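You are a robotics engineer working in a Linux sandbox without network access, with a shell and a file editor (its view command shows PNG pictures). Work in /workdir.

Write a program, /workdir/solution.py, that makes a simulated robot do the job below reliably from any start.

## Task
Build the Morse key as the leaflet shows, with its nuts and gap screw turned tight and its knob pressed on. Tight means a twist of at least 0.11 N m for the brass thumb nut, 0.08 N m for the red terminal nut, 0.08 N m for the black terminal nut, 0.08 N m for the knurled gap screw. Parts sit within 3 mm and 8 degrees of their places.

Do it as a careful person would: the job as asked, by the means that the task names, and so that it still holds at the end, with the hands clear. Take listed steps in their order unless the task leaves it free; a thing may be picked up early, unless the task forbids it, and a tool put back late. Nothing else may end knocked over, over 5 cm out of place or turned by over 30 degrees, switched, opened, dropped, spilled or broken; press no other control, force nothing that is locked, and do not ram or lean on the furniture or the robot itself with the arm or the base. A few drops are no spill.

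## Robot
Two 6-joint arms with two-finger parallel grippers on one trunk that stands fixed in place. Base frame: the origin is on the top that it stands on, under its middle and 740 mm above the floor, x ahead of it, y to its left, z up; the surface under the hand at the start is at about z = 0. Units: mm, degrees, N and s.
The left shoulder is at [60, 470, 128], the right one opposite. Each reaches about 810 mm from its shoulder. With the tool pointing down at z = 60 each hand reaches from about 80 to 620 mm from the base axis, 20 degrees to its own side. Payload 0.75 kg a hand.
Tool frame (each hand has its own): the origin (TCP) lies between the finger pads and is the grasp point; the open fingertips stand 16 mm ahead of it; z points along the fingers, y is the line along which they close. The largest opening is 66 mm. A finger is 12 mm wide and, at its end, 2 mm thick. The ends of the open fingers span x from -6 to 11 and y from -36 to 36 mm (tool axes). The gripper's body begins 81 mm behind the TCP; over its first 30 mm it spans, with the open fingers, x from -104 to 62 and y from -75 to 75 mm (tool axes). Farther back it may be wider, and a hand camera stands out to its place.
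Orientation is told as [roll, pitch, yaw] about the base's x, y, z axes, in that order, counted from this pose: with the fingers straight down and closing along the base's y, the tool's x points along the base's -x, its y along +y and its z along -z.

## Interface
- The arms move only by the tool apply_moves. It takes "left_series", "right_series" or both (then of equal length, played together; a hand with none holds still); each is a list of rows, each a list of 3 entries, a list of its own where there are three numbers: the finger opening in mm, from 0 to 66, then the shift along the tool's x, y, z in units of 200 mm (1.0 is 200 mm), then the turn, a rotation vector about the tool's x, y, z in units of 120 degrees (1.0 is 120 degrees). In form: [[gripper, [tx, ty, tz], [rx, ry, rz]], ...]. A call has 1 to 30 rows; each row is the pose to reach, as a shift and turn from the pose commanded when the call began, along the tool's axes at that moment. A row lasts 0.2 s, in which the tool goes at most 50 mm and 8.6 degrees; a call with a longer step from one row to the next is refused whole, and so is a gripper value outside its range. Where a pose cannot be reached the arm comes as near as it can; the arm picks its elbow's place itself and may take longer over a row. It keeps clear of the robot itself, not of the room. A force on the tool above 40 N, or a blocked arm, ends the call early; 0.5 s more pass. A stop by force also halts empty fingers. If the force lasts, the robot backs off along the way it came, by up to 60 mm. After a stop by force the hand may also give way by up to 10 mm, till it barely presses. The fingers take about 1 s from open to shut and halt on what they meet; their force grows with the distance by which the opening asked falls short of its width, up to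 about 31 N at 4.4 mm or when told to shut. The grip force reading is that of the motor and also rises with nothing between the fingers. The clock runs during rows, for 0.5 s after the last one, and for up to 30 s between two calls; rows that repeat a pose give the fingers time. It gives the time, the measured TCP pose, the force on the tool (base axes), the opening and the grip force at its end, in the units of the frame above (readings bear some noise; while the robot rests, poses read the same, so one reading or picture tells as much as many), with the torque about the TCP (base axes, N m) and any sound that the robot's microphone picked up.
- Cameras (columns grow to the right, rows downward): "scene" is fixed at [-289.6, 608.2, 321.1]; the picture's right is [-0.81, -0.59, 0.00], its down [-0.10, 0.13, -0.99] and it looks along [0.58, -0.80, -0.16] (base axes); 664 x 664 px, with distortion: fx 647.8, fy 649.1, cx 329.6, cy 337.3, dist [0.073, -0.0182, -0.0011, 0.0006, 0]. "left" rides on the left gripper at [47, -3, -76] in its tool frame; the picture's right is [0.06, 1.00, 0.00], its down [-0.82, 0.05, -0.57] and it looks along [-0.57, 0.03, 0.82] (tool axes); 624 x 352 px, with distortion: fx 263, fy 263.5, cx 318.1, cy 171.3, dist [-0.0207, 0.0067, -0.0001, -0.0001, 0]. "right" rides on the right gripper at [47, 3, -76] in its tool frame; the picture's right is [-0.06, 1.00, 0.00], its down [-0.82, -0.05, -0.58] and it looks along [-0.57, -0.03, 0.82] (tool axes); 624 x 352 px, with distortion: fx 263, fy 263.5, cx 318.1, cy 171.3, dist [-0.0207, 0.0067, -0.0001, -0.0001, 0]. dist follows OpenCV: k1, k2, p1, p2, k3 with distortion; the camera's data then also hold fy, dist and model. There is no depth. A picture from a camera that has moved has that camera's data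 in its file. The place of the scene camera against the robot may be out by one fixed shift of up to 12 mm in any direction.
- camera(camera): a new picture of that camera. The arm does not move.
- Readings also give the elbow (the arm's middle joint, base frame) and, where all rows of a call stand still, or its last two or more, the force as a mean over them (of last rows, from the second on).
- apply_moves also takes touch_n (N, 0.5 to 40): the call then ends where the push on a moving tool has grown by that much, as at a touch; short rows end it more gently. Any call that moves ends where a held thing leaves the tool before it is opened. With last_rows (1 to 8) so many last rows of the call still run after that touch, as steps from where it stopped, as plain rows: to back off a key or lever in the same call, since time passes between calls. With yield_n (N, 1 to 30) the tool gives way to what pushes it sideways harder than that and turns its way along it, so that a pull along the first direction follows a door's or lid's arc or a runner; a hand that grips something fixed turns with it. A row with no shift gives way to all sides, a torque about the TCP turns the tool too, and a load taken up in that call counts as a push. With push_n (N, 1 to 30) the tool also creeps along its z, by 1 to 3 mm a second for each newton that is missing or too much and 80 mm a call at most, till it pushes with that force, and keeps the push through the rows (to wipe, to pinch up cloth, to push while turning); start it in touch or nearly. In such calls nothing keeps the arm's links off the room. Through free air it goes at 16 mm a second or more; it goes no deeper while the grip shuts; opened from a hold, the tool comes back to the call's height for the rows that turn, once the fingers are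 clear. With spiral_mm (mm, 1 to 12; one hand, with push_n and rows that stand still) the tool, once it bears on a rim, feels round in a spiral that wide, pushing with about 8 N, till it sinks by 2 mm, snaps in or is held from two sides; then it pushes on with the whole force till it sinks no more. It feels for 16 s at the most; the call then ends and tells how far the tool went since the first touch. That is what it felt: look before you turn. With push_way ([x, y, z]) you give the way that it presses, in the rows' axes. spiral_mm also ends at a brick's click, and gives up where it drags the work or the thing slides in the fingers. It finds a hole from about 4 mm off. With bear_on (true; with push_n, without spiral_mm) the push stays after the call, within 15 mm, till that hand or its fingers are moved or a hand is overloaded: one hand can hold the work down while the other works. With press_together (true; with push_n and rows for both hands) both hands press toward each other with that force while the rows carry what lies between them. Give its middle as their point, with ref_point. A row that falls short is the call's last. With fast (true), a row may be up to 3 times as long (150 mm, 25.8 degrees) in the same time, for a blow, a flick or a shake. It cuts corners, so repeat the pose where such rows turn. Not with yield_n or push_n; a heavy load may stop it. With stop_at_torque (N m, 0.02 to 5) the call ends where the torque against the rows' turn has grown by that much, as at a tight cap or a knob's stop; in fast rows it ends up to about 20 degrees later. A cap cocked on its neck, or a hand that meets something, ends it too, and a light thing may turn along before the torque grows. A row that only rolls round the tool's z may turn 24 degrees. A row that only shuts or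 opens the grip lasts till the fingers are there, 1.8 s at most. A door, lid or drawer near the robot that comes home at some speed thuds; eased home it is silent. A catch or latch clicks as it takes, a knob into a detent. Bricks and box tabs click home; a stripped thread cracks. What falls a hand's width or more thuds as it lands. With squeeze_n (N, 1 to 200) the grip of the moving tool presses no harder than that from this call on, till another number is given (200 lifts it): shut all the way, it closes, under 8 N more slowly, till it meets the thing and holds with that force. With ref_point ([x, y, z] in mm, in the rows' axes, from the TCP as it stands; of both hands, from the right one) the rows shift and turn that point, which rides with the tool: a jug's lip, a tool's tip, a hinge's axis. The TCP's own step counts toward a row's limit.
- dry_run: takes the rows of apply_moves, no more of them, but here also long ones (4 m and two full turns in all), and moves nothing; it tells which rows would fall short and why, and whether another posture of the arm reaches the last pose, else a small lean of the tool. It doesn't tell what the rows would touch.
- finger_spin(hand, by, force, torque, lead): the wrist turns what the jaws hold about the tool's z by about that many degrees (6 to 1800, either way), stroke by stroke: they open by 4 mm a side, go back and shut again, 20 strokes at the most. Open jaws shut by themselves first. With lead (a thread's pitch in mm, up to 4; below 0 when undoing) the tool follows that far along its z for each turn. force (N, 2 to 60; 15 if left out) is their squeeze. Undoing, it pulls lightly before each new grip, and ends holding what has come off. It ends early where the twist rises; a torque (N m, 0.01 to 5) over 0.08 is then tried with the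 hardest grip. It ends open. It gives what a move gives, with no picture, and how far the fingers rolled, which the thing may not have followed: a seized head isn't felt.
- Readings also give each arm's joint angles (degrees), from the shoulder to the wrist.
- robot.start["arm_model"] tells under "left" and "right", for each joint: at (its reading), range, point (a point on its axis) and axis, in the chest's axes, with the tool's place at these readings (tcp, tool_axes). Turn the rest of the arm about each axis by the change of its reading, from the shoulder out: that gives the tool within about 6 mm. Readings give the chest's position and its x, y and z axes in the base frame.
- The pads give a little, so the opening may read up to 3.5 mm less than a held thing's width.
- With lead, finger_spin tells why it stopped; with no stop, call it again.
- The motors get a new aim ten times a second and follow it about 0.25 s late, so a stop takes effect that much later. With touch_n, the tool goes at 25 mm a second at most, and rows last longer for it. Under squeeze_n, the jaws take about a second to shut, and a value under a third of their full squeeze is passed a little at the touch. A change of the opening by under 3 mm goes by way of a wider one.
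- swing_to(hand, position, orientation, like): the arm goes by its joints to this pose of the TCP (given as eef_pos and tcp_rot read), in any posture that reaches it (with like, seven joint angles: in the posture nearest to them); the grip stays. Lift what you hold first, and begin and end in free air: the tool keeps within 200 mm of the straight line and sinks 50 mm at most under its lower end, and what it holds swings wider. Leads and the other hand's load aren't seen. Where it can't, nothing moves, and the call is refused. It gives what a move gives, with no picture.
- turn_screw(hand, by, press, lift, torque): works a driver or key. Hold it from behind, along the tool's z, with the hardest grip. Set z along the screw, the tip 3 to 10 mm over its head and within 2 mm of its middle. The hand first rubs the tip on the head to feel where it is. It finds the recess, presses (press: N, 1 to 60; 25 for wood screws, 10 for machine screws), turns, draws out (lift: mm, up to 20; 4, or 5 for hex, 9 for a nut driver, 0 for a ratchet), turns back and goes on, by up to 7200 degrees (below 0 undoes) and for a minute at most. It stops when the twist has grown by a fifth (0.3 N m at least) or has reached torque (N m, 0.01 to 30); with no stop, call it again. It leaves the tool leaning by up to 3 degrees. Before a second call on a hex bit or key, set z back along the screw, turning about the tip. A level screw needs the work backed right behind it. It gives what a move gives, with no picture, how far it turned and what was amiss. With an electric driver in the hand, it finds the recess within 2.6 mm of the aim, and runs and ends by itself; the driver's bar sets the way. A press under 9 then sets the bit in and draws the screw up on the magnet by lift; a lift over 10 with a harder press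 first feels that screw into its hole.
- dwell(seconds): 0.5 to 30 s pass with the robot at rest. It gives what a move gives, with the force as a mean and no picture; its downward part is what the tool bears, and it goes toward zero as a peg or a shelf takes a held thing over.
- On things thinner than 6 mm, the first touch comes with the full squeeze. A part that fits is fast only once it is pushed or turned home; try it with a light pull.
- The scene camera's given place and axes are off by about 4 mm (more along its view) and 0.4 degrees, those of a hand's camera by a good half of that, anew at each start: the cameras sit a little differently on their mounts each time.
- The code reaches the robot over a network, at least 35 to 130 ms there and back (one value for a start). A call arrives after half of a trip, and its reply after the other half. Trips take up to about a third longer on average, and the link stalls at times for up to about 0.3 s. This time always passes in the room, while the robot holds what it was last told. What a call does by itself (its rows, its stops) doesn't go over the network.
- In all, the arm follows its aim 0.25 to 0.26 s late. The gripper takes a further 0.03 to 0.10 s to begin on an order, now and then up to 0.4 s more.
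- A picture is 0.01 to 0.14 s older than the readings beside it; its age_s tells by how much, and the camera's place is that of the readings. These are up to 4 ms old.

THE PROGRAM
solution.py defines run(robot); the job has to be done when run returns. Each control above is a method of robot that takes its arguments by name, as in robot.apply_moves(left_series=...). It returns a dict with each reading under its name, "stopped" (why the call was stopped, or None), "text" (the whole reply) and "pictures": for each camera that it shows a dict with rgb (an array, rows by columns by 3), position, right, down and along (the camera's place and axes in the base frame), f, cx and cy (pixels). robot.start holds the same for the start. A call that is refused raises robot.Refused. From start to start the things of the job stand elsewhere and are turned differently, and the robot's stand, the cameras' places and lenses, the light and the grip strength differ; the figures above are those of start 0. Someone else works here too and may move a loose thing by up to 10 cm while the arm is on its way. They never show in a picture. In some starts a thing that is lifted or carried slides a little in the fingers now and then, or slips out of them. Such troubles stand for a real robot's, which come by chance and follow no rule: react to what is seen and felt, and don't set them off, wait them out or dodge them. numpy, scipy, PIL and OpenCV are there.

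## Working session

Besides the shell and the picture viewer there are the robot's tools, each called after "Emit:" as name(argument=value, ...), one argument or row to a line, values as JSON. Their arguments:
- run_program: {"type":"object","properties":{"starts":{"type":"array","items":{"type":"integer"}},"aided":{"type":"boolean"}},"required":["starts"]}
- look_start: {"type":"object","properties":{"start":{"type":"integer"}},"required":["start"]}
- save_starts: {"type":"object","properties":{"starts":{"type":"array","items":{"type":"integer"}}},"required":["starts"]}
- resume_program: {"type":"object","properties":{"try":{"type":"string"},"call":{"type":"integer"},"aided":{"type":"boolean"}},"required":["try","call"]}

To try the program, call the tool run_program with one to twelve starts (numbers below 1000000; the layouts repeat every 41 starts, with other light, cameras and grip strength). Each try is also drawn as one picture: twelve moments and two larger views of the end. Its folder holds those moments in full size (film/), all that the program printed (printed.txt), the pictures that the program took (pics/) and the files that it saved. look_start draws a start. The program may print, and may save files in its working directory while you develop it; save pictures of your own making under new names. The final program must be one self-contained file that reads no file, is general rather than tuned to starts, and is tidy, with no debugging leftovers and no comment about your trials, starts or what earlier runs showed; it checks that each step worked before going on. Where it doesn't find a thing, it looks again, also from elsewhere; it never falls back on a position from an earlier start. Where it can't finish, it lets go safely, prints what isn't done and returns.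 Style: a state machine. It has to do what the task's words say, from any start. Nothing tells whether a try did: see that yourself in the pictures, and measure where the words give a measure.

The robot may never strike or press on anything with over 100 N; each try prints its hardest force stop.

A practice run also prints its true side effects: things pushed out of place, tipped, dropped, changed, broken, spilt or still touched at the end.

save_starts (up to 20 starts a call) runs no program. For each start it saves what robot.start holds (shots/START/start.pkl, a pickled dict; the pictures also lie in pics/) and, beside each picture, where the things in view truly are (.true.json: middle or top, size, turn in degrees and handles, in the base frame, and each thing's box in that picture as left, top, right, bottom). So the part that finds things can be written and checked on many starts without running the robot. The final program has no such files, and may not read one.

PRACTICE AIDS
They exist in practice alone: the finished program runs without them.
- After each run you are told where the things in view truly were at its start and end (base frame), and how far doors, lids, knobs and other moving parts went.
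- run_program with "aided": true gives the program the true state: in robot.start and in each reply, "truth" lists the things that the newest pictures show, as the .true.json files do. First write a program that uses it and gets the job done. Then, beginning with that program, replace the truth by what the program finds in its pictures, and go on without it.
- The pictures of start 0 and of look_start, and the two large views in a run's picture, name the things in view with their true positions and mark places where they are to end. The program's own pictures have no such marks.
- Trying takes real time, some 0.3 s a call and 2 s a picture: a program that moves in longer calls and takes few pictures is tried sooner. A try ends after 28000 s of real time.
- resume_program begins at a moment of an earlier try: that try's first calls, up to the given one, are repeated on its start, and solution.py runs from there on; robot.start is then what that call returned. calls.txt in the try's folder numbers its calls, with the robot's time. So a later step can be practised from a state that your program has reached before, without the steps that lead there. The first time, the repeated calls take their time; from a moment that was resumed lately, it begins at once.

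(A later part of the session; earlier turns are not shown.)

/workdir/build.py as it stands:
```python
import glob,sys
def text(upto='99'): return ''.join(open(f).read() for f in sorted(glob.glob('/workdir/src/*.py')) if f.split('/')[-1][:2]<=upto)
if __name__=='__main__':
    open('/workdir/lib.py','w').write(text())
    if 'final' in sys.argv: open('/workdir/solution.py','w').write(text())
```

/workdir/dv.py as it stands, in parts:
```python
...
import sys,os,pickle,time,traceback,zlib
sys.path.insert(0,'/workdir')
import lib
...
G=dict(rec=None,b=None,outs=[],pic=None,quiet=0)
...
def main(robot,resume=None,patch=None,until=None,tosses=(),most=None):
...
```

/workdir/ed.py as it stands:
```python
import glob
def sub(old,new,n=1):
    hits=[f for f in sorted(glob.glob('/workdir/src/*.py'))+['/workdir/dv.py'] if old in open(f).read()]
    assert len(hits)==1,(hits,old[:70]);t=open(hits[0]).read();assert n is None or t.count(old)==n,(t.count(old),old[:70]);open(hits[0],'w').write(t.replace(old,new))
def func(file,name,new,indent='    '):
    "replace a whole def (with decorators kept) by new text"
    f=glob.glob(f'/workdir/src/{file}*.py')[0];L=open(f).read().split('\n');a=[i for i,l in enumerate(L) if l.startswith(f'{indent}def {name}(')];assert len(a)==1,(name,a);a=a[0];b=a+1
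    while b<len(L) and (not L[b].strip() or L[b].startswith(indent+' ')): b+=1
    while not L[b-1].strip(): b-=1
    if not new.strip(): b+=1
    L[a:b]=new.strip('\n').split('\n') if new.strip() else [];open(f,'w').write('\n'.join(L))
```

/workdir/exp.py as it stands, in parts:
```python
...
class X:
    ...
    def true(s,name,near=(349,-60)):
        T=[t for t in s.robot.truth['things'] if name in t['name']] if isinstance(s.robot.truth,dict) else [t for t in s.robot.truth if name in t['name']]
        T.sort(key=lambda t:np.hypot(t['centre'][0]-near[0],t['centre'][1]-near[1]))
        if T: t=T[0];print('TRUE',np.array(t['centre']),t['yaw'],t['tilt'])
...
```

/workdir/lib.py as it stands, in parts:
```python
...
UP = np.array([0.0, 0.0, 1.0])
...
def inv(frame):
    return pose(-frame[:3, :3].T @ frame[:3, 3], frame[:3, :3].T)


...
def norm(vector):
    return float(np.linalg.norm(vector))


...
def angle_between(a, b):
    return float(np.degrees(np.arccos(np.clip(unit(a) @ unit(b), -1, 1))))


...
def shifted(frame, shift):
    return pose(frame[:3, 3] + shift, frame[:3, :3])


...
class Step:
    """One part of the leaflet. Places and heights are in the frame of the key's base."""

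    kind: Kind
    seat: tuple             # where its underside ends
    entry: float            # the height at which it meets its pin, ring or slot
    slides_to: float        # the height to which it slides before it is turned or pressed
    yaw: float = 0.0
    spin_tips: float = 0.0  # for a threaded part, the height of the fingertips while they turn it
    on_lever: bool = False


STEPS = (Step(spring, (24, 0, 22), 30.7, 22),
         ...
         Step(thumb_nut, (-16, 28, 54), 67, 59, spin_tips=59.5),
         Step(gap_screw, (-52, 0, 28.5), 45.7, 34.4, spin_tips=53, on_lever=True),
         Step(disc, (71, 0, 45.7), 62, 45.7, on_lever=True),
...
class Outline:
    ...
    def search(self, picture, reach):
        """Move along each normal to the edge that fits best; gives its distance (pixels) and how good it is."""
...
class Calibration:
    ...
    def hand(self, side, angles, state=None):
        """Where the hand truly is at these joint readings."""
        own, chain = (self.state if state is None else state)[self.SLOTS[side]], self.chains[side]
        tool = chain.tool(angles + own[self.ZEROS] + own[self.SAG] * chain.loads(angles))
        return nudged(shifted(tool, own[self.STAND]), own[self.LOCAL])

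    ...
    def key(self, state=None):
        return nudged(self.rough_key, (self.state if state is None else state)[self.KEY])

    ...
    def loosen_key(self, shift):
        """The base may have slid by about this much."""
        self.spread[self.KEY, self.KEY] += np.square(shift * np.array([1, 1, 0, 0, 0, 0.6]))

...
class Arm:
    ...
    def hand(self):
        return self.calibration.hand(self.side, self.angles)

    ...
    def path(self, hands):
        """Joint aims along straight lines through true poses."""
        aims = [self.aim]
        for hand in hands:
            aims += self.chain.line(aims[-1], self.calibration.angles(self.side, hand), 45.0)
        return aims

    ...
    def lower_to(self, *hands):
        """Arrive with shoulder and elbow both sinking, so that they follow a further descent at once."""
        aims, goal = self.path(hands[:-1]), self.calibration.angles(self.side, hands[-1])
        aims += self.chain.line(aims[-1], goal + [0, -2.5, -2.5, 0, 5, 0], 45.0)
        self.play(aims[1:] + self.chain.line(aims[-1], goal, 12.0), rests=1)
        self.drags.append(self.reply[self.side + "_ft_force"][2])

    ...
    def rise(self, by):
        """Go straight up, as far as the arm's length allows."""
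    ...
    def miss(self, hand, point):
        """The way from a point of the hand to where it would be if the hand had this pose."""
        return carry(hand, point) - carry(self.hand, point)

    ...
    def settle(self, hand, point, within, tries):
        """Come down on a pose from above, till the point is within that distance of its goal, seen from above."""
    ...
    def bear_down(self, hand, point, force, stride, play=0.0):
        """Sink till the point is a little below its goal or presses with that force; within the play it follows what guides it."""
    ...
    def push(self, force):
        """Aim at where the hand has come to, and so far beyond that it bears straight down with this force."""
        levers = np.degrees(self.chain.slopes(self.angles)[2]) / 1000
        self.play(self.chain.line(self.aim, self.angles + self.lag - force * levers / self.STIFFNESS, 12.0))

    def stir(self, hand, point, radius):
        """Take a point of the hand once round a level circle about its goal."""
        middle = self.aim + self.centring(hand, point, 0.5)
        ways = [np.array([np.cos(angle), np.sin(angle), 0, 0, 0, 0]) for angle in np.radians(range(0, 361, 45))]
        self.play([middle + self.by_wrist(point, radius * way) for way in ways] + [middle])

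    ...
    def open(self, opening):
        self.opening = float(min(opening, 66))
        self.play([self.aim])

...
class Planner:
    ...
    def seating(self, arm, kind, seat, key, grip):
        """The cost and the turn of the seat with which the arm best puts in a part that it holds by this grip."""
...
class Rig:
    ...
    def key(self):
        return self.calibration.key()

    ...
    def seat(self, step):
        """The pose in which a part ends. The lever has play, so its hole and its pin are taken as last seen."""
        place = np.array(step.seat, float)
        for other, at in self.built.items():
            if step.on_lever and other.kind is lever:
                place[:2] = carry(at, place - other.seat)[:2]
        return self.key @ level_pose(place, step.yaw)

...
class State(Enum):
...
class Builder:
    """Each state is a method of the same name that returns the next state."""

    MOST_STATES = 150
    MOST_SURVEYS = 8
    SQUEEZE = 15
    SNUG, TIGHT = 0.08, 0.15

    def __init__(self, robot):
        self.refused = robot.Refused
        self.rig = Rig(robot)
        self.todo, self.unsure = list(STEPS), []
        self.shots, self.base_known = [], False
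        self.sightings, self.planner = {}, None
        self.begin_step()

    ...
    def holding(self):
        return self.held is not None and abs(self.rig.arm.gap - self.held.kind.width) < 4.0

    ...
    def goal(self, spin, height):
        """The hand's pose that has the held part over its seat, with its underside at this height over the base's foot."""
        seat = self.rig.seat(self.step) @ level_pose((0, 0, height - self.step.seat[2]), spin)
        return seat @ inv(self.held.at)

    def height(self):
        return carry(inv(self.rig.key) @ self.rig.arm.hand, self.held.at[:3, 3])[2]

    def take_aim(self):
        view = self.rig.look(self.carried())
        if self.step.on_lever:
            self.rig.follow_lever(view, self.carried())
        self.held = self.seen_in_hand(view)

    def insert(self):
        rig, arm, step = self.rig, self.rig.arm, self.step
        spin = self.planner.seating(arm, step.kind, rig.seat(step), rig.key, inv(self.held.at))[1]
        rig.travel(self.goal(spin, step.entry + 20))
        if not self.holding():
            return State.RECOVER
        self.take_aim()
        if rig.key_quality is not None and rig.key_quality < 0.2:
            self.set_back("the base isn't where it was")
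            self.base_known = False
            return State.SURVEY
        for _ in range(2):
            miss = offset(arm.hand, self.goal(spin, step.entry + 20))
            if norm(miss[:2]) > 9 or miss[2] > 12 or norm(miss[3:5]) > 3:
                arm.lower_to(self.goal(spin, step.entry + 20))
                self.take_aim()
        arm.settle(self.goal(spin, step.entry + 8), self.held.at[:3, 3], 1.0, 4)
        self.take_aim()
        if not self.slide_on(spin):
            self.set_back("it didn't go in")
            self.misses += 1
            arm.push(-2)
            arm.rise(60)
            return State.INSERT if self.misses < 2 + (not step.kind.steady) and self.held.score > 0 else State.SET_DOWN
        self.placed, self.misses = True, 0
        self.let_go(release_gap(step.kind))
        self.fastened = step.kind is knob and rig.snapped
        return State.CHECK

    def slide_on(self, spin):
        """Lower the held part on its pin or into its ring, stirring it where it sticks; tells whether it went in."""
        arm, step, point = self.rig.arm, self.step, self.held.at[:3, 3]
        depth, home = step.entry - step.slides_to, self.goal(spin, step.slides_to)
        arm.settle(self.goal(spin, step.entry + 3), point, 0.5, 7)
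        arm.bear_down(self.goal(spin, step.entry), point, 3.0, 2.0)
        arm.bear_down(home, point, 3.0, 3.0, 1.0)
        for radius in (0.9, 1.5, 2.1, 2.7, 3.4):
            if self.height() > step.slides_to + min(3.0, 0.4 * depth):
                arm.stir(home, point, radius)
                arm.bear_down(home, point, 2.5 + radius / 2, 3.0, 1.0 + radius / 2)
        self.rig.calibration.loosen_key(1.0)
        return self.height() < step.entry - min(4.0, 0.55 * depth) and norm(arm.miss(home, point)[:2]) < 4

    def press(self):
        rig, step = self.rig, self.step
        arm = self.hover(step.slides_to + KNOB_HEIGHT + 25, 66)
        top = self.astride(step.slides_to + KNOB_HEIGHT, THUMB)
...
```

```bash
cd /workdir; export OMP_NUM_THREADS=1 OPENBLAS_NUM_THREADS=1; python3 - <<'E'
from ed import *
sub('''    on_lever: bool = False
''','''    on_lever: bool = False
    gives: float = 0.0      # how far the seat gives way under a part that misses its hole
''')
sub("spin_tips=53, on_lever=True)","spin_tips=53, on_lever=True, gives=4.5)")
func('70','slide_on','''
    def slide_on(self, spin):
        """Lower the held part on its pin or into its hole, stirring it where it sticks; tells whether it went in."""
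        arm, step, point = self.rig.arm, self.step, self.held.at[:3, 3]
        depth, home = step.entry - step.gives - step.slides_to, self.goal(spin, step.slides_to)
        arm.settle(self.goal(spin, step.entry + 3), point, 0.5, 7)
        arm.bear_down(self.goal(spin, step.entry), point, 3.0, 2.0)
        for radius in self.feeling if step.gives else ():
            arm.stir(home, point, radius)
        arm.bear_down(home, point, 3.0, 3.0, 1.0)
        for radius in self.stirring:
            if self.height() > step.slides_to + min(3.0, 0.4 * depth):
                arm.stir(home, point, radius)
                arm.bear_down(home, point, 2.5 + radius / 2, 3.0, 1.0 + radius / 2)
        self.rig.calibration.loosen_key(1.0)
        return self.height() < step.slides_to + max(3.0, 0.5 * depth) and norm(arm.miss(home, point)[:2]) < 4
''')
sub("    SQUEEZE = 15\n","    SQUEEZE = 15\n    feeling, stirring = (1.4, 2.2), (0.9, 1.5, 2.1, 2.7, 3.4)\n")
E
python3 build.py; cat > solution.py <<'E'
import sys;sys.path.insert(0,'/workdir')
import dv,lib
from lib import *
def patch(b,state):
    rig,arm,step=b.rig,b.rig.arm,b.step
    dv.G['state']='X'
    goal0=b.goal;bias=np.zeros(3)
    b.goal=lambda spin,h: shifted(goal0(spin,h),rig.key[:3,:3]@bias)
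    res=[]
    for feel in ((1.4,2.2),(),(1.2,2.0,2.8)):
      for bx,by in ((0,0),(1.5,0),(-1.5,0),(0,1.5),(0,-1.5),(0,0)):
        bias[:2]=bx,by;b.feeling=feel;b.stirring=(0.9,1.5)
        spin = b.planner.seating(arm, step.kind, rig.seat(step), rig.key, inv(b.held.at))[1]
        try:
            arm.lower_to(b.goal(spin, step.entry + 20));b.take_aim()
            arm.settle(b.goal(spin, step.entry + 8), b.held.at[:3, 3], 1.0, 4);b.take_aim()
            ok=b.slide_on(spin);h=b.height()
            res.append(f'{feel} {bx,by} ok {ok} h {h:.1f} tilt {angle_between((arm.hand@b.held.at)[:3,2],UP):.0f} held {b.held.at[:3,3]}');print('RES',res[-1],flush=True)
            arm.push(-2);arm.rise(30)
        except Halted as e:
            print('RES halted',e);arm.rise(40)
        if not b.holding(): print('RES lost');return State.DONE
    return State.DONE
def run(robot): dv.main(robot,resume=('035_start209',459),patch=patch)
E
```

```text
(no output)
```

Emit:
resume_program(
  try="035_start209",
  call=459,
  aided=true,
)

```text
start 209: the program ran to its end; ended at 1071 s after 384 calls; force stops 0; side effects: key gap is still touched; picture: runs/036_start209/film.png
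truly, at the start (base frame, mm): contact stud middle [370.0, 133.0, 16.0], turned 123.0 degrees; coil spring middle [164.0, -35.0, 7.0], turned -58.0 degrees; key lever middle [484.0, -64.0, 32.0], turned -90.0 degrees; bearing bridge middle [419.0, 126.0, 22.0], turned -90.0 degrees; finger disc middle [444.0, -239.0, 21.0], turned -90.0 degrees; brass thumb nut middle [183.0, -207.0, 7.0], turned 167.0 degrees; brass thumb nut middle [432.0, 64.0, 16.0], turned -90.0 degrees; knurled gap screw middle [262.0, -366.0, 16.0], turned -58.0 degrees; key knob middle [260.0, -121.0, 23.0], turned -169.0 degrees; red terminal nut middle [169.0, 77.0, 9.0], turned 43.0 degrees; key base middle [349.0, -60.0, 43.0], turned -90.0 degrees; green work board middle [374.0, -64.0, 14.0], turned -90.0 degrees; morse key leaflet middle [651.0, -56.0, 133.0], turned -90.0 degrees; orange t-shirt middle [278.0, 398.0, 51.0]; green t-shirt middle [329.0, -518.0, 42.0]; folded blue t-shirt middle [582.0, 387.0, 29.0], turned -89.0 degrees
truly, at the end (base frame, mm): contact stud middle [349.0, -115.0, 38.0], turned -116.0 degrees; coil spring middle [349.0, -83.0, 38.0], turned 142.0 degrees; key lever middle [348.0, -68.0, 58.0], turned -90.0 degrees; bearing bridge middle [348.0, -44.0, 60.0], turned 1.0 degrees; finger disc middle [444.0, -238.0, 21.0], turned -90.0 degrees; brass thumb nut middle [376.0, -43.0, 70.0], turned -2.0 degrees; brass thumb nut middle [320.0, -44.0, 70.0], turned -154.0 degrees; knurled gap screw middle [351.0, -4.0, 94.0], turned -165.0 degrees; key knob middle [260.0, -121.0, 23.0], turned -169.0 degrees; red terminal nut middle [169.0, 77.0, 9.0], turned 43.0 degrees; key base middle [348.0, -59.0, 43.0], turned -89.0 degrees; green work board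 middle [374.0, -64.0, 14.0], turned -90.0 degrees; orange t-shirt middle [278.0, 398.0, 51.0]; morse key leaflet middle [651.0, -56.0, 133.0], turned -90.0 degrees; folded blue t-shirt middle [582.0, 387.0, 29.0], turned -89.0 degrees; folded blue t-shirt middle [588.0, 394.0, 10.0], turned -91.0 degrees
left 5
```

```bash
cd /workdir; grep RES runs/036_start209/log.txt | cut -c1-150; grep -v -E 'base q|lever q|seen s' runs/036_start209/log.txt | head -70 | cut -c1-110
```

```text
RES (1.4, 2.2) (0, 0) ok True h 32.8 tilt 1 held [-0.7 -0.1 37.4]
RES (1.4, 2.2) (1.5, 0) ok True h 32.0 tilt 1 held [-0.8 -0.1 37.8]
RES (1.4, 2.2) (-1.5, 0) ok True h 32.0 tilt 1 held [-0.7 -0.1 38.4]
RES (1.4, 2.2) (0, 1.5) ok False h 41.3 tilt 1 held [-0.7  0.1 38.9]
RES (1.4, 2.2) (0, -1.5) ok True h 32.1 tilt 1 held [-1.   0.1 38.7]
RES (1.4, 2.2) (0, 0) ok True h 32.7 tilt 0 held [-1.2  0.1 38.8]
RES () (0, 0) ok False h 41.0 tilt 1 held [-3.4  0.2 39.2]
RES () (1.5, 0) ok True h 32.2 tilt 1 held [-3.8  0.2 38.4]
RES () (-1.5, 0) ok False h 41.2 tilt 0 held [-3.9  0.2 38.7]
RES () (0, 1.5) ok False h 41.6 tilt 1 held [-4.3  0.3 38.4]
RES () (0, -1.5) ok False h 41.8 tilt 1 held [-4.3  0.3 38.2]
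RES () (0, 0) ok True h 31.5 tilt 1 held [-4.3  0.3 38.2]
RES (1.2, 2.0, 2.8) (0, 0) ok True h 32.8 tilt 1 held [-4.8  0.3 38. ]
RES (1.2, 2.0, 2.8) (1.5, 0) ok True h 32.8 tilt 0 held [-4.8  0.3 37.8]
RES (1.2, 2.0, 2.8) (-1.5, 0) ok True h 32.6 tilt 3 held [-6.4  0.3 37.6]
RES (1.2, 2.0, 2.8) (0, 1.5) ok False h 41.7 tilt 2 held [-6.3  0.2 38.2]
RES (1.2, 2.0, 2.8) (0, -1.5) ok False h 40.9 tilt 1 held [-6.   0.5 38.3]
RES (1.2, 2.0, 2.8) (0, 0) ok True h 32.8 tilt 1 held [-6.   0.5 38. ]
  [463] settle x2 miss [-0.2  0.1 -0.9] P-1 lead -4 tilt 1.2 r58
  [467] settle x3 miss [-0.3 -0.3  2.4] P-4 lead -7 tilt 1.6 r59
  [469] bear_down x2 miss [0.6 1.  2.9] P-0 lead -6 tilt 1.8 r60
  stir 1.4 h 40.9 miss [1.  1.8] P-3 lead -8 tilt 2.0
  stir 2.2 h 39.8 miss [-0.5  0.5] P-1 lead -9 tilt 1.6
  [475] bear_down x4 miss [-0.3 -0.3  1.6] P1 lead -4 tilt 1.2 r62
RES (1.4, 2.2) (0, 0) ok True h 32.8 tilt 1 held [-0.7 -0.1 37.4]
  push -2 z 78.8 P0 lead -10 tilt 1.2
  [481] settle x2 miss [-0.2  0.7  0.5] P-0 lead -5 tilt 0.3 r61
  [484] settle x2 miss [-0.2 -0.3 -0.5] P-1 lead -5 tilt 0.5 r61
  [487] bear_down x3 miss [-0.1  0.2  2. ] P0 lead -4 tilt 0.4 r62
  stir 1.4 h 40.8 miss [1.5 1.1] P-3 lead -7 tilt 0.4
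  stir 2.2 h 39.7 miss [0.4 0.6] P-4 lead -8 tilt 0.1
  [494] bear_down x5 miss [-0.4 -1.6  2.4] P2 lead -2 tilt 0.8 r63
RES (1.4, 2.2) (1.5, 0) ok True h 32.0 tilt 1 held [-0.8 -0.1 37.8]
  push -2 z 78.2 P0 lead -8 tilt 0.9
  [500] settle x2 miss [-0.1  0.4  0.8] P-4 lead -6 tilt 0.4 r59
  [504] settle x3 miss [-0.  -0.4 -0.1] P-0 lead -5 tilt 0.4 r59
  [508] bear_down x4 miss [ 0.2 -0.3  3.2] P4 lead -3 tilt 0.3 r60
  stir 1.4 h 41.9 miss [-0.1 -0.9] P6 lead -4 tilt 0.1
  stir 2.2 h 39.8 miss [-0.8  1.7] P-0 lead -6 tilt 0.8
  [513] bear_down x3 miss [0.1 0.4 2.4] P3 lead -5 tilt 0.5 r62
RES (1.4, 2.2) (-1.5, 0) ok True h 32.0 tilt 1 held [-0.7 -0.1 38.4]
  push -2 z 78.6 P-2 lead -8 tilt 0.5
  [519] settle x2 miss [-0.2 -0.3  1.3] P-2 lead -7 tilt 0.5 r59
  [524] settle x4 miss [-0.5  0.  -0.1] P-2 lead -7 tilt 0.7 r59
  [529] bear_down x5 miss [ 0.1 -0.3  3.4] P1 lead -3 tilt 0.8 r60
  stir 1.4 h 42.1 miss [0.7 0.1] P0 lead -4 tilt 0.6
  stir 2.2 h 42.0 miss [ 0.5 -0. ] P1 lead -4 tilt 0.6
  [532] bear_down x1 miss [ 0.2 -0.9 -7.1] P7 lead -1 tilt 0.9 r60
  stir 0.9 h 41.5 miss [ 0.2 -1.4] P3 lead -1 tilt 1.0
  [533] bear_down x0 miss [ 0.2 -1.4 -7.1] P3 lead -1 tilt 1.0 r60
  stir 1.5 h 41.6 miss [ 0.5 -0.8] P3 lead -1 tilt 0.8
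  [535] bear_down x1 miss [ 0.5 -0.9 -6.9] P7 lead 2 tilt 0.8 r60
RES (1.4, 2.2) (0, 1.5) ok False h 41.3 tilt 1 held [-0.7  0.1 38.9]
  push -2 z 89.4 P-2 lead -9 tilt 0.9
  [542] settle x3 miss [0.2 0.3 1.3] P-2 lead -6 tilt 0.8 r57
  [550] settle x7 miss [ 0.  -0.6  3.1] P-0 lead -9 tilt 1.3 r57
  [551] bear_down x1 miss [ 0.2 -0.6  1.6] P0 lead -8 tilt 1.2 r57
  stir 1.4 h 42.8 miss [0.4 2.8] P-4 lead -10 tilt 2.0
  stir 2.2 h 42.4 miss [-1.8  0.7] P-6 lead -10 tilt 1.3
  [559] bear_down x6 miss [-1.2 -0.8  2.3] P-0 lead -4 tilt 0.7 r60
RES (1.4, 2.2) (0, -1.5) ok True h 32.1 tilt 1 held [-1.   0.1 38.7]
  push -2 z 79.7 P-1 lead -12 tilt 0.8
  [566] settle x3 miss [ 0.3 -0.7  1.3] P-3 lead -7 tilt 0.5 r57
  [574] settle x7 miss [0.7 0.7 3.1] P-5 lead -8 tilt 1.0 r57
  [577] bear_down x3 miss [-0.6  0.5  5.6] P-2 lead -8 tilt 0.6 r58
  stir 1.4 h 39.6 miss [0.6 1. ] P-5 lead -9 tilt 0.9
  stir 2.2 h 39.9 miss [-0.7  0.8] P-5 lead -8 tilt 0.7
  [583] bear_down x4 miss [-0.5 -0.3  1.7] P2 lead -3 tilt 0.4 r59
RES (1.4, 2.2) (0, 0) ok True h 32.7 tilt 0 held [-1.2  0.1 38.8]
  push -2 z 80.1 P-2 lead -12 tilt 0.4
  [591] settle x4 miss [-1.6 -0.8  1.4] P-2 lead -7 tilt 1.4 r57
  [594] settle x2 miss [-0.2  0.2  0.3] P-1 lead -7 tilt 2.0 r58
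  [598] bear_down x4 miss [-0.5 -0.7  1.9] P1 lead -3 tilt 1.7 r59
  [599] bear_down x1 miss [-0.4 -0.9 -7.9] P4 lead -2 tilt 1.6 r59
  stir 0.9 h 42.0 miss [-0.2 -1.1] P2 lead -2 tilt 1.5
  [601] bear_down x1 miss [-0.2 -1.1 -7.4] P5 lead 1 tilt 1.5 r59
  stir 1.5 h 41.0 miss [-0.9 -2.1] P6 lead -0 tilt 1.2
  [602] bear_down x0 miss [-0.9 -2.1 -6.6] P6 lead -0 tilt 1.2 r60
RES () (0, 0) ok False h 41.0 tilt 1 held [-3.4  0.2 39.2]
  push -2 z 89.6 P-2 lead -10 tilt 1.2
  [608] settle x2 miss [0.2 0.8 2.3] P-1 lead -7 tilt 1.5 r60
  [614] settle x5 miss [0.2 0.4 3.8] P-1 lead -9 tilt 1.9 r62
  [616] bear_down x2 miss [-0.1 -0.4  2.3] P-1 lead -7 tilt 1.6 r62
  [622] bear_down x6 miss [ 0.1 -1.6  2.2] P3 lead -1 tilt 1.4 r63
RES () (1.5, 0) ok True h 32.2 tilt 1 held [-3.8  0.2 38.4]
  push -2 z 81.8 P-6 lead -10 tilt 1.7
  [629] settle x3 miss [0.1 0.3 1.7] P-6 lead -8 tilt 0.5 r62
  [633] settle x3 miss [-0.1 -0.2  0.4] P-5 lead -9 tilt 0.3 r62
```

```bash
cd /workdir; export OMP_NUM_THREADS=1 OPENBLAS_NUM_THREADS=1; python3 - <<'E'
from ed import *
sub('''        arm.bear_down(self.goal(spin, step.entry), point, 3.0, 2.0)
        for radius in self.feeling if step.gives else ():
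            arm.stir(home, point, radius)
''','''        arm.bear_down(self.goal(spin, step.entry + step.gives / 3), point, 3.0, 2.0)
        for radius in (1.4, 2.0, 2.6) if step.gives else ():
            arm.stir(home, point, radius + 0.3 * self.misses)
''')
sub("for radius in self.stirring:","for radius in (0.9,) if step.gives else (0.9, 1.5, 2.1, 2.7, 3.4):")
sub("    feeling, stirring = (1.4, 2.2), (0.9, 1.5, 2.1, 2.7, 3.4)\n","")
E
python3 build.py; python3 - <<'E'
t=open('/workdir/solution.py').read()
t=t.replace("for feel in ((1.4,2.2),(),(1.2,2.0,2.8)):","for feel in (1,2):").replace("((0,0),(1.5,0),(-1.5,0),(0,1.5),(0,-1.5),(0,0))","((0,0),(0,0),(1.5,0),(-1.5,0),(0,1.5),(0,-1.5),(0,0))").replace("('035_start209',459)","('035_start215',524)")
open('/workdir/solution.py','w').write(t)
E
```

```text
(no output)
```

Emit:
resume_program(
  try="035_start215",
  call=524,
  aided=true,
)

```text
start 215: the program ran to its end; ended at 966 s after 141 calls; force stops 0; side effects: none; picture: runs/037_start215/film.png
truly, at the start (base frame, mm): contact stud middle [348.0, 194.0, 16.0], turned -178.0 degrees; coil spring middle [416.0, -160.0, 16.0], turned -76.0 degrees; key lever middle [484.0, -64.0, 32.0], turned -90.0 degrees; bearing bridge middle [419.0, 126.0, 22.0], turned -90.0 degrees; finger disc middle [444.0, -239.0, 21.0], turned -90.0 degrees; brass thumb nut middle [262.0, 186.0, 16.0], turned -9.0 degrees; brass thumb nut middle [58.0, 75.0, 7.0], turned -34.0 degrees; knurled gap screw middle [179.0, -252.0, 16.0], turned -178.0 degrees; key knob middle [463.0, -310.0, 23.0], turned -75.0 degrees; red terminal nut middle [215.0, -200.0, 18.0], turned -122.0 degrees; black terminal nut middle [289.0, -334.0, 18.0], turned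 32.0 degrees; key base middle [349.0, -60.0, 43.0], turned -90.0 degrees; green work board middle [374.0, -64.0, 14.0], turned -90.0 degrees; green t-shirt middle [329.0, -518.0, 42.0]; orange t-shirt middle [278.0, 398.0, 51.0]; morse key leaflet middle [663.0, -93.0, 133.0], turned -92.0 degrees
truly, at the end (base frame, mm): contact stud middle [349.0, -115.0, 38.0], turned 154.0 degrees; coil spring middle [349.0, -84.0, 38.0], turned 21.0 degrees; key lever middle [348.0, -68.0, 58.0], turned -90.0 degrees; bearing bridge middle [348.0, -43.0, 60.0], turned 1.0 degrees; finger disc middle [444.0, -239.0, 21.0], turned -90.0 degrees; brass thumb nut middle [320.0, -44.0, 70.0], turned -28.0 degrees; brass thumb nut middle [376.0, -43.0, 70.0], turned -12.0 degrees; knurled gap screw middle [348.0, -7.0, 59.0], turned -134.0 degrees; key knob middle [463.0, -310.0, 23.0], turned -75.0 degrees; red terminal nut middle [215.0, -200.0, 18.0], turned -122.0 degrees; black terminal nut middle [289.0, -334.0, 18.0], turned 32.0 degrees; key base middle [348.0, -60.0, 43.0], turned -89.0 degrees; green work board middle [374.0, -64.0, 14.0], turned -90.0 degrees; orange t-shirt middle [278.0, 398.0, 51.0]; morse key leaflet middle [663.0, -93.0, 133.0], turned -92.0 degrees; folded blue t-shirt middle [582.0, 387.0, 29.0], turned -89.0 degrees
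left 5
```

```bash
cd /workdir; grep RES runs/037_start215/log.txt | cut -c1-150; grep -v -E 'base q|lever q|seen s|settle|push' runs/037_start215/log.txt | head -60 | cut -c1-110
```

```text
RES 1 (0, 0) ok True h 32.3 tilt 1 held [ 0.3 -0.  38.2]
RES 1 (0, 0) ok True h 31.9 tilt 1 held [ 0.6 -0.  38.5]
RES 1 (1.5, 0) ok True h 32.7 tilt 1 held [ 0.4 -0.  38.7]
RES 1 (-1.5, 0) ok True h 32.2 tilt 0 held [ 0.4  0.  39.2]
RES 1 (0, 1.5) ok True h 32.2 tilt 2 held [-2.5  0.1 40.6]
RES 1 (0, -1.5) ok True h 32.0 tilt 1 held [-2.6  0.1 41. ]
RES halted stopped in row 5 (right hand): the held thing left the tool; the commanded pose is now the measured one
RES lost
  [533] bear_down x2 miss [-0.6  0.9  1.9] P0 lead -5 tilt 1.5 r59
  stir 1.4 h 44.1 miss [-0.4  1.5] P-4 lead -6 tilt 1.6
  stir 2.0 h 42.8 miss [-0.7  1.5] P-3 lead -8 tilt 1.6
  stir 2.6 h 42.2 miss [0.4 0.3] P-6 lead -8 tilt 1.6
  [541] bear_down x5 miss [ 0.1 -0.3  2.1] P2 lead -5 tilt 1.0 r62
RES 1 (0, 0) ok True h 32.3 tilt 1 held [ 0.3 -0.  38.2]
  [555] bear_down x0 miss [-1.2 -2.1  2.2] P-2 lead -8 tilt 1.3 r61
  stir 1.4 h 44.0 miss [-1.4  0.3] P-2 lead -8 tilt 0.8
  stir 2.0 h 43.7 miss [-0.8  2.3] P-4 lead -9 tilt 0.4
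  stir 2.6 h 42.3 miss [-0.8 -0.7] P-4 lead -10 tilt 1.1
  [564] bear_down x6 miss [-0.5 -1.5  2.5] P1 lead -3 tilt 1.5 r63
RES 1 (0, 0) ok True h 31.9 tilt 1 held [ 0.6 -0.  38.5]
  [579] bear_down x0 miss [-0.3 -0.9  2.5] P-3 lead -9 tilt 0.8 r59
  stir 1.4 h 44.6 miss [0.7 0.8] P-4 lead -9 tilt 1.3
  stir 2.0 h 43.0 miss [-0.4 -0.5] P-1 lead -10 tilt 1.0
  stir 2.6 h 42.8 miss [1.  0.6] P-4 lead -11 tilt 1.3
  [588] bear_down x6 miss [ 0.1 -1.7  1.7] P2 lead -3 tilt 0.5 r61
RES 1 (1.5, 0) ok True h 32.7 tilt 1 held [ 0.4 -0.  38.7]
  [606] bear_down x3 miss [-0.7 -0.6  3.1] P0 lead -5 tilt 0.3 r58
  stir 1.4 h 43.7 miss [-1.2  0.4] P-2 lead -6 tilt 0.4
  stir 2.0 h 41.1 miss [-0.7  2. ] P-1 lead -8 tilt 0.9
  stir 2.6 h 38.9 miss [-0.3  0.1] P-2 lead -10 tilt 0.5
  [614] bear_down x5 miss [-0.4 -0.5  2.2] P4 lead -3 tilt 0.1 r60
RES 1 (-1.5, 0) ok True h 32.2 tilt 0 held [ 0.4  0.  39.2]
  [629] bear_down x2 miss [-0.1  0.9  2.8] P-1 lead -7 tilt 2.1 r58
  stir 1.4 h 42.6 miss [ 0.8 -0.2] P-1 lead -9 tilt 2.1
  stir 2.0 h 42.5 miss [1.2 0.6] P-2 lead -9 tilt 2.3
  stir 2.6 h 42.2 miss [0.5 0.4] P-1 lead -9 tilt 2.2
  [637] bear_down x5 miss [ 1.7 -0.7  2.2] P2 lead -4 tilt 1.9 r60
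RES 1 (0, 1.5) ok True h 32.2 tilt 2 held [-2.5  0.1 40.6]
  [651] bear_down x0 miss [ 0.9 -0.4  1.5] P-5 lead -7 tilt 0.3 r61
  stir 1.4 h 44.8 miss [-1.4  1.3] P-1 lead -8 tilt 0.2
  stir 2.0 h 44.6 miss [-1.1  1. ] P-3 lead -8 tilt 0.1
  stir 2.6 h 44.0 miss [-1.1 -0.6] P-2 lead -9 tilt 0.5
  [661] bear_down x7 miss [-0.9 -2.   2.4] P1 lead -1 tilt 0.9 r63
RES 1 (0, -1.5) ok True h 32.0 tilt 1 held [-2.6  0.1 41. ]
RES halted stopped in row 5 (right hand): the held thing left the tool; the commanded pose is now the measured
RES lost
```

```bash
cd /workdir; cat > gh.py <<'E'
import glob,re,collections,numpy as np
R=collections.defaultdict(list);G=collections.defaultdict(list)
for f in sorted(glob.glob('/workdir/runs/0[23]*/log.txt')):
    if f.split('/')[3]<'029': continue
    want=None;best={}
    for l in open(f):
        m=re.match(r'\[\d+\] t=\d+ (.*): (\w+)',l)
        if m: want=m[1]
        m=re.search(r'\[(\d+)\] identify (.*) s(-?\d+) c \[(.*?)\] tilt (\d+) head \S+ (true.*)?',l)
        if m and m[2]==want:
            c=np.array(m[4].split(),float);t=re.search(r'true \[(.*?)\]',m[6] or '')
            d=np.linalg.norm(c[:2]-np.array(t[1].split(','),float)[:2]) if t else 99
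            if d<10: best[want,m[1]]=max(best.get((want,m[1]),-99),int(m[3]))
            elif d>25: G[want].append((int(m[3]),int(c[0]),int(c[1])))
    for (k,_),v in best.items(): R[k].append(v)
for k in R: print(k,'true',sorted(R[k])[:12],len(R[k]),'\n    ghosts',sorted(G[k])[::-1][:9],len(G[k]))
E
python3 gh.py | cut -c1-260; cat src/38_rest.py
```

```text
coil spring true [4, 4, 4, 5, 5, 5, 5, 6, 6, 6, 6, 6] 33 
    ghosts [(-2, 318, 15), (-3, 318, -35), (-4, 307, -18), (-5, 308, -12), (-6, 338, -26), (-8, 387, 20), (-9, 427, 19), (-99, 358, -19), (-99, 354, -49)] 9
contact stud true [0, 4, 4, 4, 5, 5, 6, 7, 7, 8, 9, 10] 58 
    ghosts [(13, 223, -113), (9, 231, -45), (9, 219, -69), (9, 219, -98), (8, 227, -20), (8, 227, -21), (8, 225, -19), (8, 219, -18), (8, 218, -46)] 111
lever true [71, 75, 86, 87, 88, 88, 88, 90, 91, 91, 92, 92] 27 
    ghosts [(-43, 420, -68)] 1
bridge true [-31, -19, -13, -12, -12, -12, -10, -5, -4, 12, 14, 16] 44 
    ghosts [(10, 371, 64), (2, 365, -40), (-1, 592, -136), (-18, 591, -147), (-19, 397, 30), (-26, 409, -29), (-27, 418, 220), (-27, 411, 197), (-27, 360, 61)] 82
brass thumb nut true [4, 5, 7, 8, 10, 10, 11, 11, 11, 11, 13, 13] 48 
    ghosts [(-6, 222, -84), (-7, 221, -28), (-7, 220, -113), (-8, 222, -26), (-8, 221, -113), (-11, 370, 13), (-13, 265, 42)] 7
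gap screw true [4, 5, 6, 7, 8, 8, 9, 10, 10, 12, 14, 15] 24 
    ghosts [(7, 219, -33), (3, 367, -161), (3, 228, 1), (2, 371, -160), (-2, 432, -239), (-3, 434, -265), (-3, 382, -165), (-5, 521, -289)] 8
finger disc true [-7, -4, -4, -3, -3, -3, -3, -3, 4, 5, 5, 8] 24 
    ghosts [(-12, 585, -126), (-12, 585, -127), (-14, 202, -505), (-15, 203, -502), (-15, 203, -502), (-17, 23, -369), (-18, 103, 374), (-18, 31, 362), (-24, 390, -195)] 9
knob true [-8, -8, -6, -6, -3, -3, 22, 22, 22, 22, 22, 23] 17 
    ghosts [(-6, 348, -332), (-7, 353, -327), (-7, 345, -333), (-9, 395, 384), (-15, 221, -472), (-16, 204, -484)] 6
black terminal nut true [8, 13, 15, 16, 18, 19, 22, 22, 22] 9 
    ghosts [(-6, 191, -506), (-8, 438, -510), (-8, 427, -516), (-9, 441, -511), (-10, 206, -493)] 5
red terminal nut true [7, 8, 8, 8, 8, 11, 12, 13, 15, 15, 16, 16] 15 
    ghosts [(-3, 178, 332)] 1


# ------------------------------------------------------------------ loose parts

@dataclass
class Part:
    """A loose part with its pose and the covariance of that."""

    kind: Kind
    at: np.ndarray
    doubt: np.ndarray
    score: float = 0.0      # how much of its outline the last view bore out, against how much it didn't
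    quality: float = 0.0    # the share of its outline that the last view bore out

    @property
    def body(self):
        return self.kind.shape_at(self.at), self.at

    @property
    def tilt(self):
        return angle_between(self.at[:3, 2], UP)

    @property
    def middle(self):
        return carry(self.at, [0, 0, self.kind.middle])

    @property
    def bottom(self):
        return carry(self.at, self.kind.shape.points)[:, 2].min()

    @property
    def top(self):
        """The height of its upper side over its middle, roughly."""
        points = carry(self.at, self.kind.shape.solids[0].points if self.kind.stand else self.kind.shape.points)
        return points[:, 2].max() if self.tilt > 55 or not self.kind.stand else self.middle[2] + self.kind.middle / self.at[2, 2]

    def seen(self, view, known):
        """The part as this view corrects it."""
        fit = view.fit(*self.body, self.doubt + spread_of([0.5, 0.5, 0.4, 0.1, 0.1, 0.1]), known)
        return Part(self.kind, fit.place, fit.doubt, fit.score, fit.quality)

    def grounded(self, floor):
        """The part, given that it rests on this floor."""
        gain = self.doubt[2] / (self.doubt[2, 2] + 1)
        return Part(self.kind, nudged(self.at, gain * (floor - self.bottom)), self.doubt - np.outer(gain, self.doubt[2]), self.score)


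def resting(kind, tilt, yaw, floor, view, spot):
    """The pose of a part at rest on that floor, with its top leaning toward that yaw, that the view shows on that spot."""
    at = pose(axes=turn([0, 0, yaw]) @ turn([0, tilt, 0]))
    at[2, 3] = floor - carry(at, kind.shape.points)[:, 2].min()
    middle = carry(at, [0, 0, kind.level if tilt < 45 else kind.middle if tilt < 135 else kind.level / 3])
    return shifted(at, view.at_height(spot, middle[2]) - middle)


def floor_under(view, kind, spot, chart, key):
    """The height of what a part that is seen on this spot rests on, and the doubt in that."""
    top = key[2, 3] + PLATE.points[:, 2].max()
    if kind.round and covers(plate, key, view.at_height(spot, top + kind.level), -4):
        return top, 2
    inside = chart.inside[chart.cells(spot)]
    if abs(inside) < 7:
        return BOARD_TOP / 2 + 0.8 * kind.stand, 4
    return BOARD_TOP * (inside > 0) + 0.8 * kind.stand, 4 if kind.stand else 1


def guesses(view, kind, sighting, chart, known):
    """For each tilt at which such a part can rest, the pose that best explains a sighting. The key's base is the first known thing."""
    spot = sighting[:3, 3]
    floor, unsure = floor_under(view, kind, spot, chart, known[0][1])
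    for tilt in kind.tilts:
        lying = 0 < tilt < 135
        yaws = range(0, 360, 30) if lying else [0] if kind.round else heading(sighting[:3, 0]) + np.arange(0, kind.period, 180)
        shift, turning = (2, 12 if lying else 0.1) if kind.round else (4, 4)
        doubt = spread_of([shift, shift, unsure, 1, 1, turning])
        yield max((Part(kind, resting(kind, tilt, yaw, floor, view, spot), doubt).seen(view, known) for yaw in yaws), key=lambda part: part.score)


def sightings_around(view, kind, spot, reach, known, height=None):
    """The likeliest places of such a part within this reach of a spot, as (score, level pose)."""
    side = reach + kind.size[0] / 2 + 20
    found = Grid(spot - side, spot + side).find([view], kind, known, height=height)
    return [(score, at) for score, at in found if norm((at[:3, 3] - spot)[:2]) < reach]


def leanings(view, kind, sighting, chart, known):
    """Poses in which a flat part may have come down: on the floor, propped on something, or on top of the key."""
    key = known[0][1]
    if kind.round:
        turns = [(0, 0, 0)] + [(0, tilt, yaw) for tilt in (35, 65) for yaw in range(0, 360, 45)]
    else:
        turns = [(roll, pitch, end) for end in range(0, kind.period, 180)
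                 for roll, pitch in ((0, 0), (40, 0), (-40, 0), (85, 0), (-85, 0), (0, 15), (0, -15))]
    for height in (14, 35, 55):
        spot = view.at_height(sighting[:3, 3], height)
        if height > 14 and not covers(plate, key, spot, 25):
            continue
        seed = next((at for _, at in sightings_around(view, kind, spot, 45, known, height)), pose(spot, sighting[:3, :3]))
        for axes in seed[:3, :3] @ Rotation.from_euler("xyz", turns, degrees=True).as_matrix():
            at = pose(seed[:3, 3] - kind.middle * axes[:, 2], axes)
            part = Part(kind, at, spread_of([5, 5, 7, 12, 12, 0.1 if kind.round else 6])).seen(view, known)
            floor = chart.floor[chart.cells(part.middle)]
            if height == 14:
                part = part.grounded(floor).seen(view, known)
            if abs(part.bottom - floor) < 5 or (covers(plate, key, part.middle, 0) and part.bottom > floor):
                yield part


def roughness(view, middle):
    """How much a small level patch about this point differs from a smooth shading."""
    places = np.mgrid[-4:4:21j, -4:4:21j].reshape(2, -1).T
    places = places[np.linalg.norm(places, axis=1) < 4]
    shade = view.shade(middle + np.pad(places, ((0, 0), (0, 1)))[None])[0]
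    smooth = np.column_stack([np.ones(len(places)), places, places ** 2, places.prod(axis=1)])
    return np.percentile(np.abs(shade - smooth @ np.linalg.lstsq(smooth, shade, rcond=None)[0]), 96)


def flank(view, part):
    """For the side of a lying steel part: how much of it shows foreign colours, and how streaked it is along its axis."""
    axis, radius = part.at[:3, 2], part.kind.size[0] / 2
    across = unit(np.cross(axis, view.camera[:3, 3] - part.middle))
    angles, lengths = np.meshgrid(np.radians(np.linspace(-45, 45, 15)), np.linspace(-3.5, 3, 9))
    side = part.middle + np.dstack([radius * np.sin(angles), radius * np.cos(angles), lengths]) @ [across, np.cross(across, axis), axis]
    foreign = view.sample(view.picture.shows[..., [GREEN, BLACK, BRASS, RED, WOOD, BLUE]].sum(axis=2), side)
    shade = view.shade(side)
    return foreign.mean(), shade.mean(axis=0).std() - shade.std(axis=0).mean()


def missing_holes(view, part):
    """At how many of the part's holes the view shows plain metal."""
    holes = [carry(part.at, solid.points.mean(axis=0)) for solid in part.kind.shape.solids if solid.stuff == HOLE]
    metal = view.picture.shows[..., part.kind.stuff]
    return sum(view.sample(metal, [[hole]]).item() > 0.5 and roughness(view, hole) < 0.06 for hole in holes)


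def belief(view, part):
    """How well a view bears out the way in which a part rests. Most stand upright; a stud is smooth only underneath."""
    against = 2 * (part.tilt > 45)
    if part.kind.stuff == STEEL and 45 < part.tilt < 135:
        foreign, streaks = flank(view, part)
        against += 30 * max(foreign - 0.6, 0) + np.clip(200 * (0.05 - streaks), 0, 14) * (part.kind is stud)
    if part.kind.stand:
        against += 30 * missing_holes(view, part) + 0.2 * abs(part.score) * (part.tilt > 7)
    if part.kind is stud:
        rough = roughness(view, part.middle + 5.5 * UP) - 0.07 * (130 / norm(part.middle - view.camera[:3, 3])) ** 2
        against += np.clip(300 * (rough if part.tilt > 135 else -rough), 0, 12)
    return part.score - against


def identify(view, kind, sighting, chart, known):
    """The way of resting that best explains a sighting as a part of this kind, and the belief in it."""
    ways = list(guesses(view, kind, sighting, chart, known))
    if kind.stand and (ways[0].quality < 0.45 or missing_holes(view, ways[0])):
        ways = [part for part in ways + list(leanings(view, kind, sighting, chart, known)) if part.quality > 0.33] or ways
    return max(((part, belief(view, part)) for part in ways), key=lambda guess: guess[1])


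def reconsidered(views, part, chart, known, margin):
    """The part as it is, or in another way of resting if near views bear that out better by this margin."""
    def weighed(guess):
        total = 0.0
        for view in views:
            guess = guess.seen(view, known)
            total += belief(view, guess)
        return guess, total

    kind, near = part.kind, views[-1]
    if not kind.stand:
        top = carry(part.at, [0, 0, kind.level if part.tilt < 45 else kind.middle])
        rivals = [guess for guess in guesses(near, kind, pose(top), chart, known) if angle_between(guess.at[:3, 2], part.at[:3, 2]) > 45]
    elif part.quality < 0.3 or missing_holes(near, part):
        rivals = [identify(near, kind, at, chart, known)[0] for _, at in sightings_around(near, kind, part.middle, 45, known)[:2]]
        rivals = [guess for guess in rivals if norm(guess.middle - part.middle) > 5 or abs(guess.tilt - part.tilt) > 12]
        margin *= 3
    else:
        return part
    return max([(part, max(weighed(part)[1] + margin, len(views)))] + list(map(weighed, rivals)), key=lambda guess: guess[1])[0]


def clamped(part, hand):
    """A part in the frame of the hand that has shut on it: the fingers centre it and line it up with their pads."""
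    at = inv(hand) @ part.at
    middle = carry(at, [0, 0, part.kind.middle]) * [1, 0, 1]
    along = 2 if part.kind.round else 0
    axes = swing(at[:3, along], at[:3, along] * [1, 0, 1]) @ at[:3, :3]
    doubt = turned_spread(part.doubt, inv(hand)) * np.outer(*[[1, 0, 1, 0, 0, 0]] * 2)
    return Part(part.kind, pose(middle - part.kind.middle * axes[:, 2], axes), doubt + spread_of([0.3, 0.2, 0.3, 0.5, 1.5, 0.3]))
```

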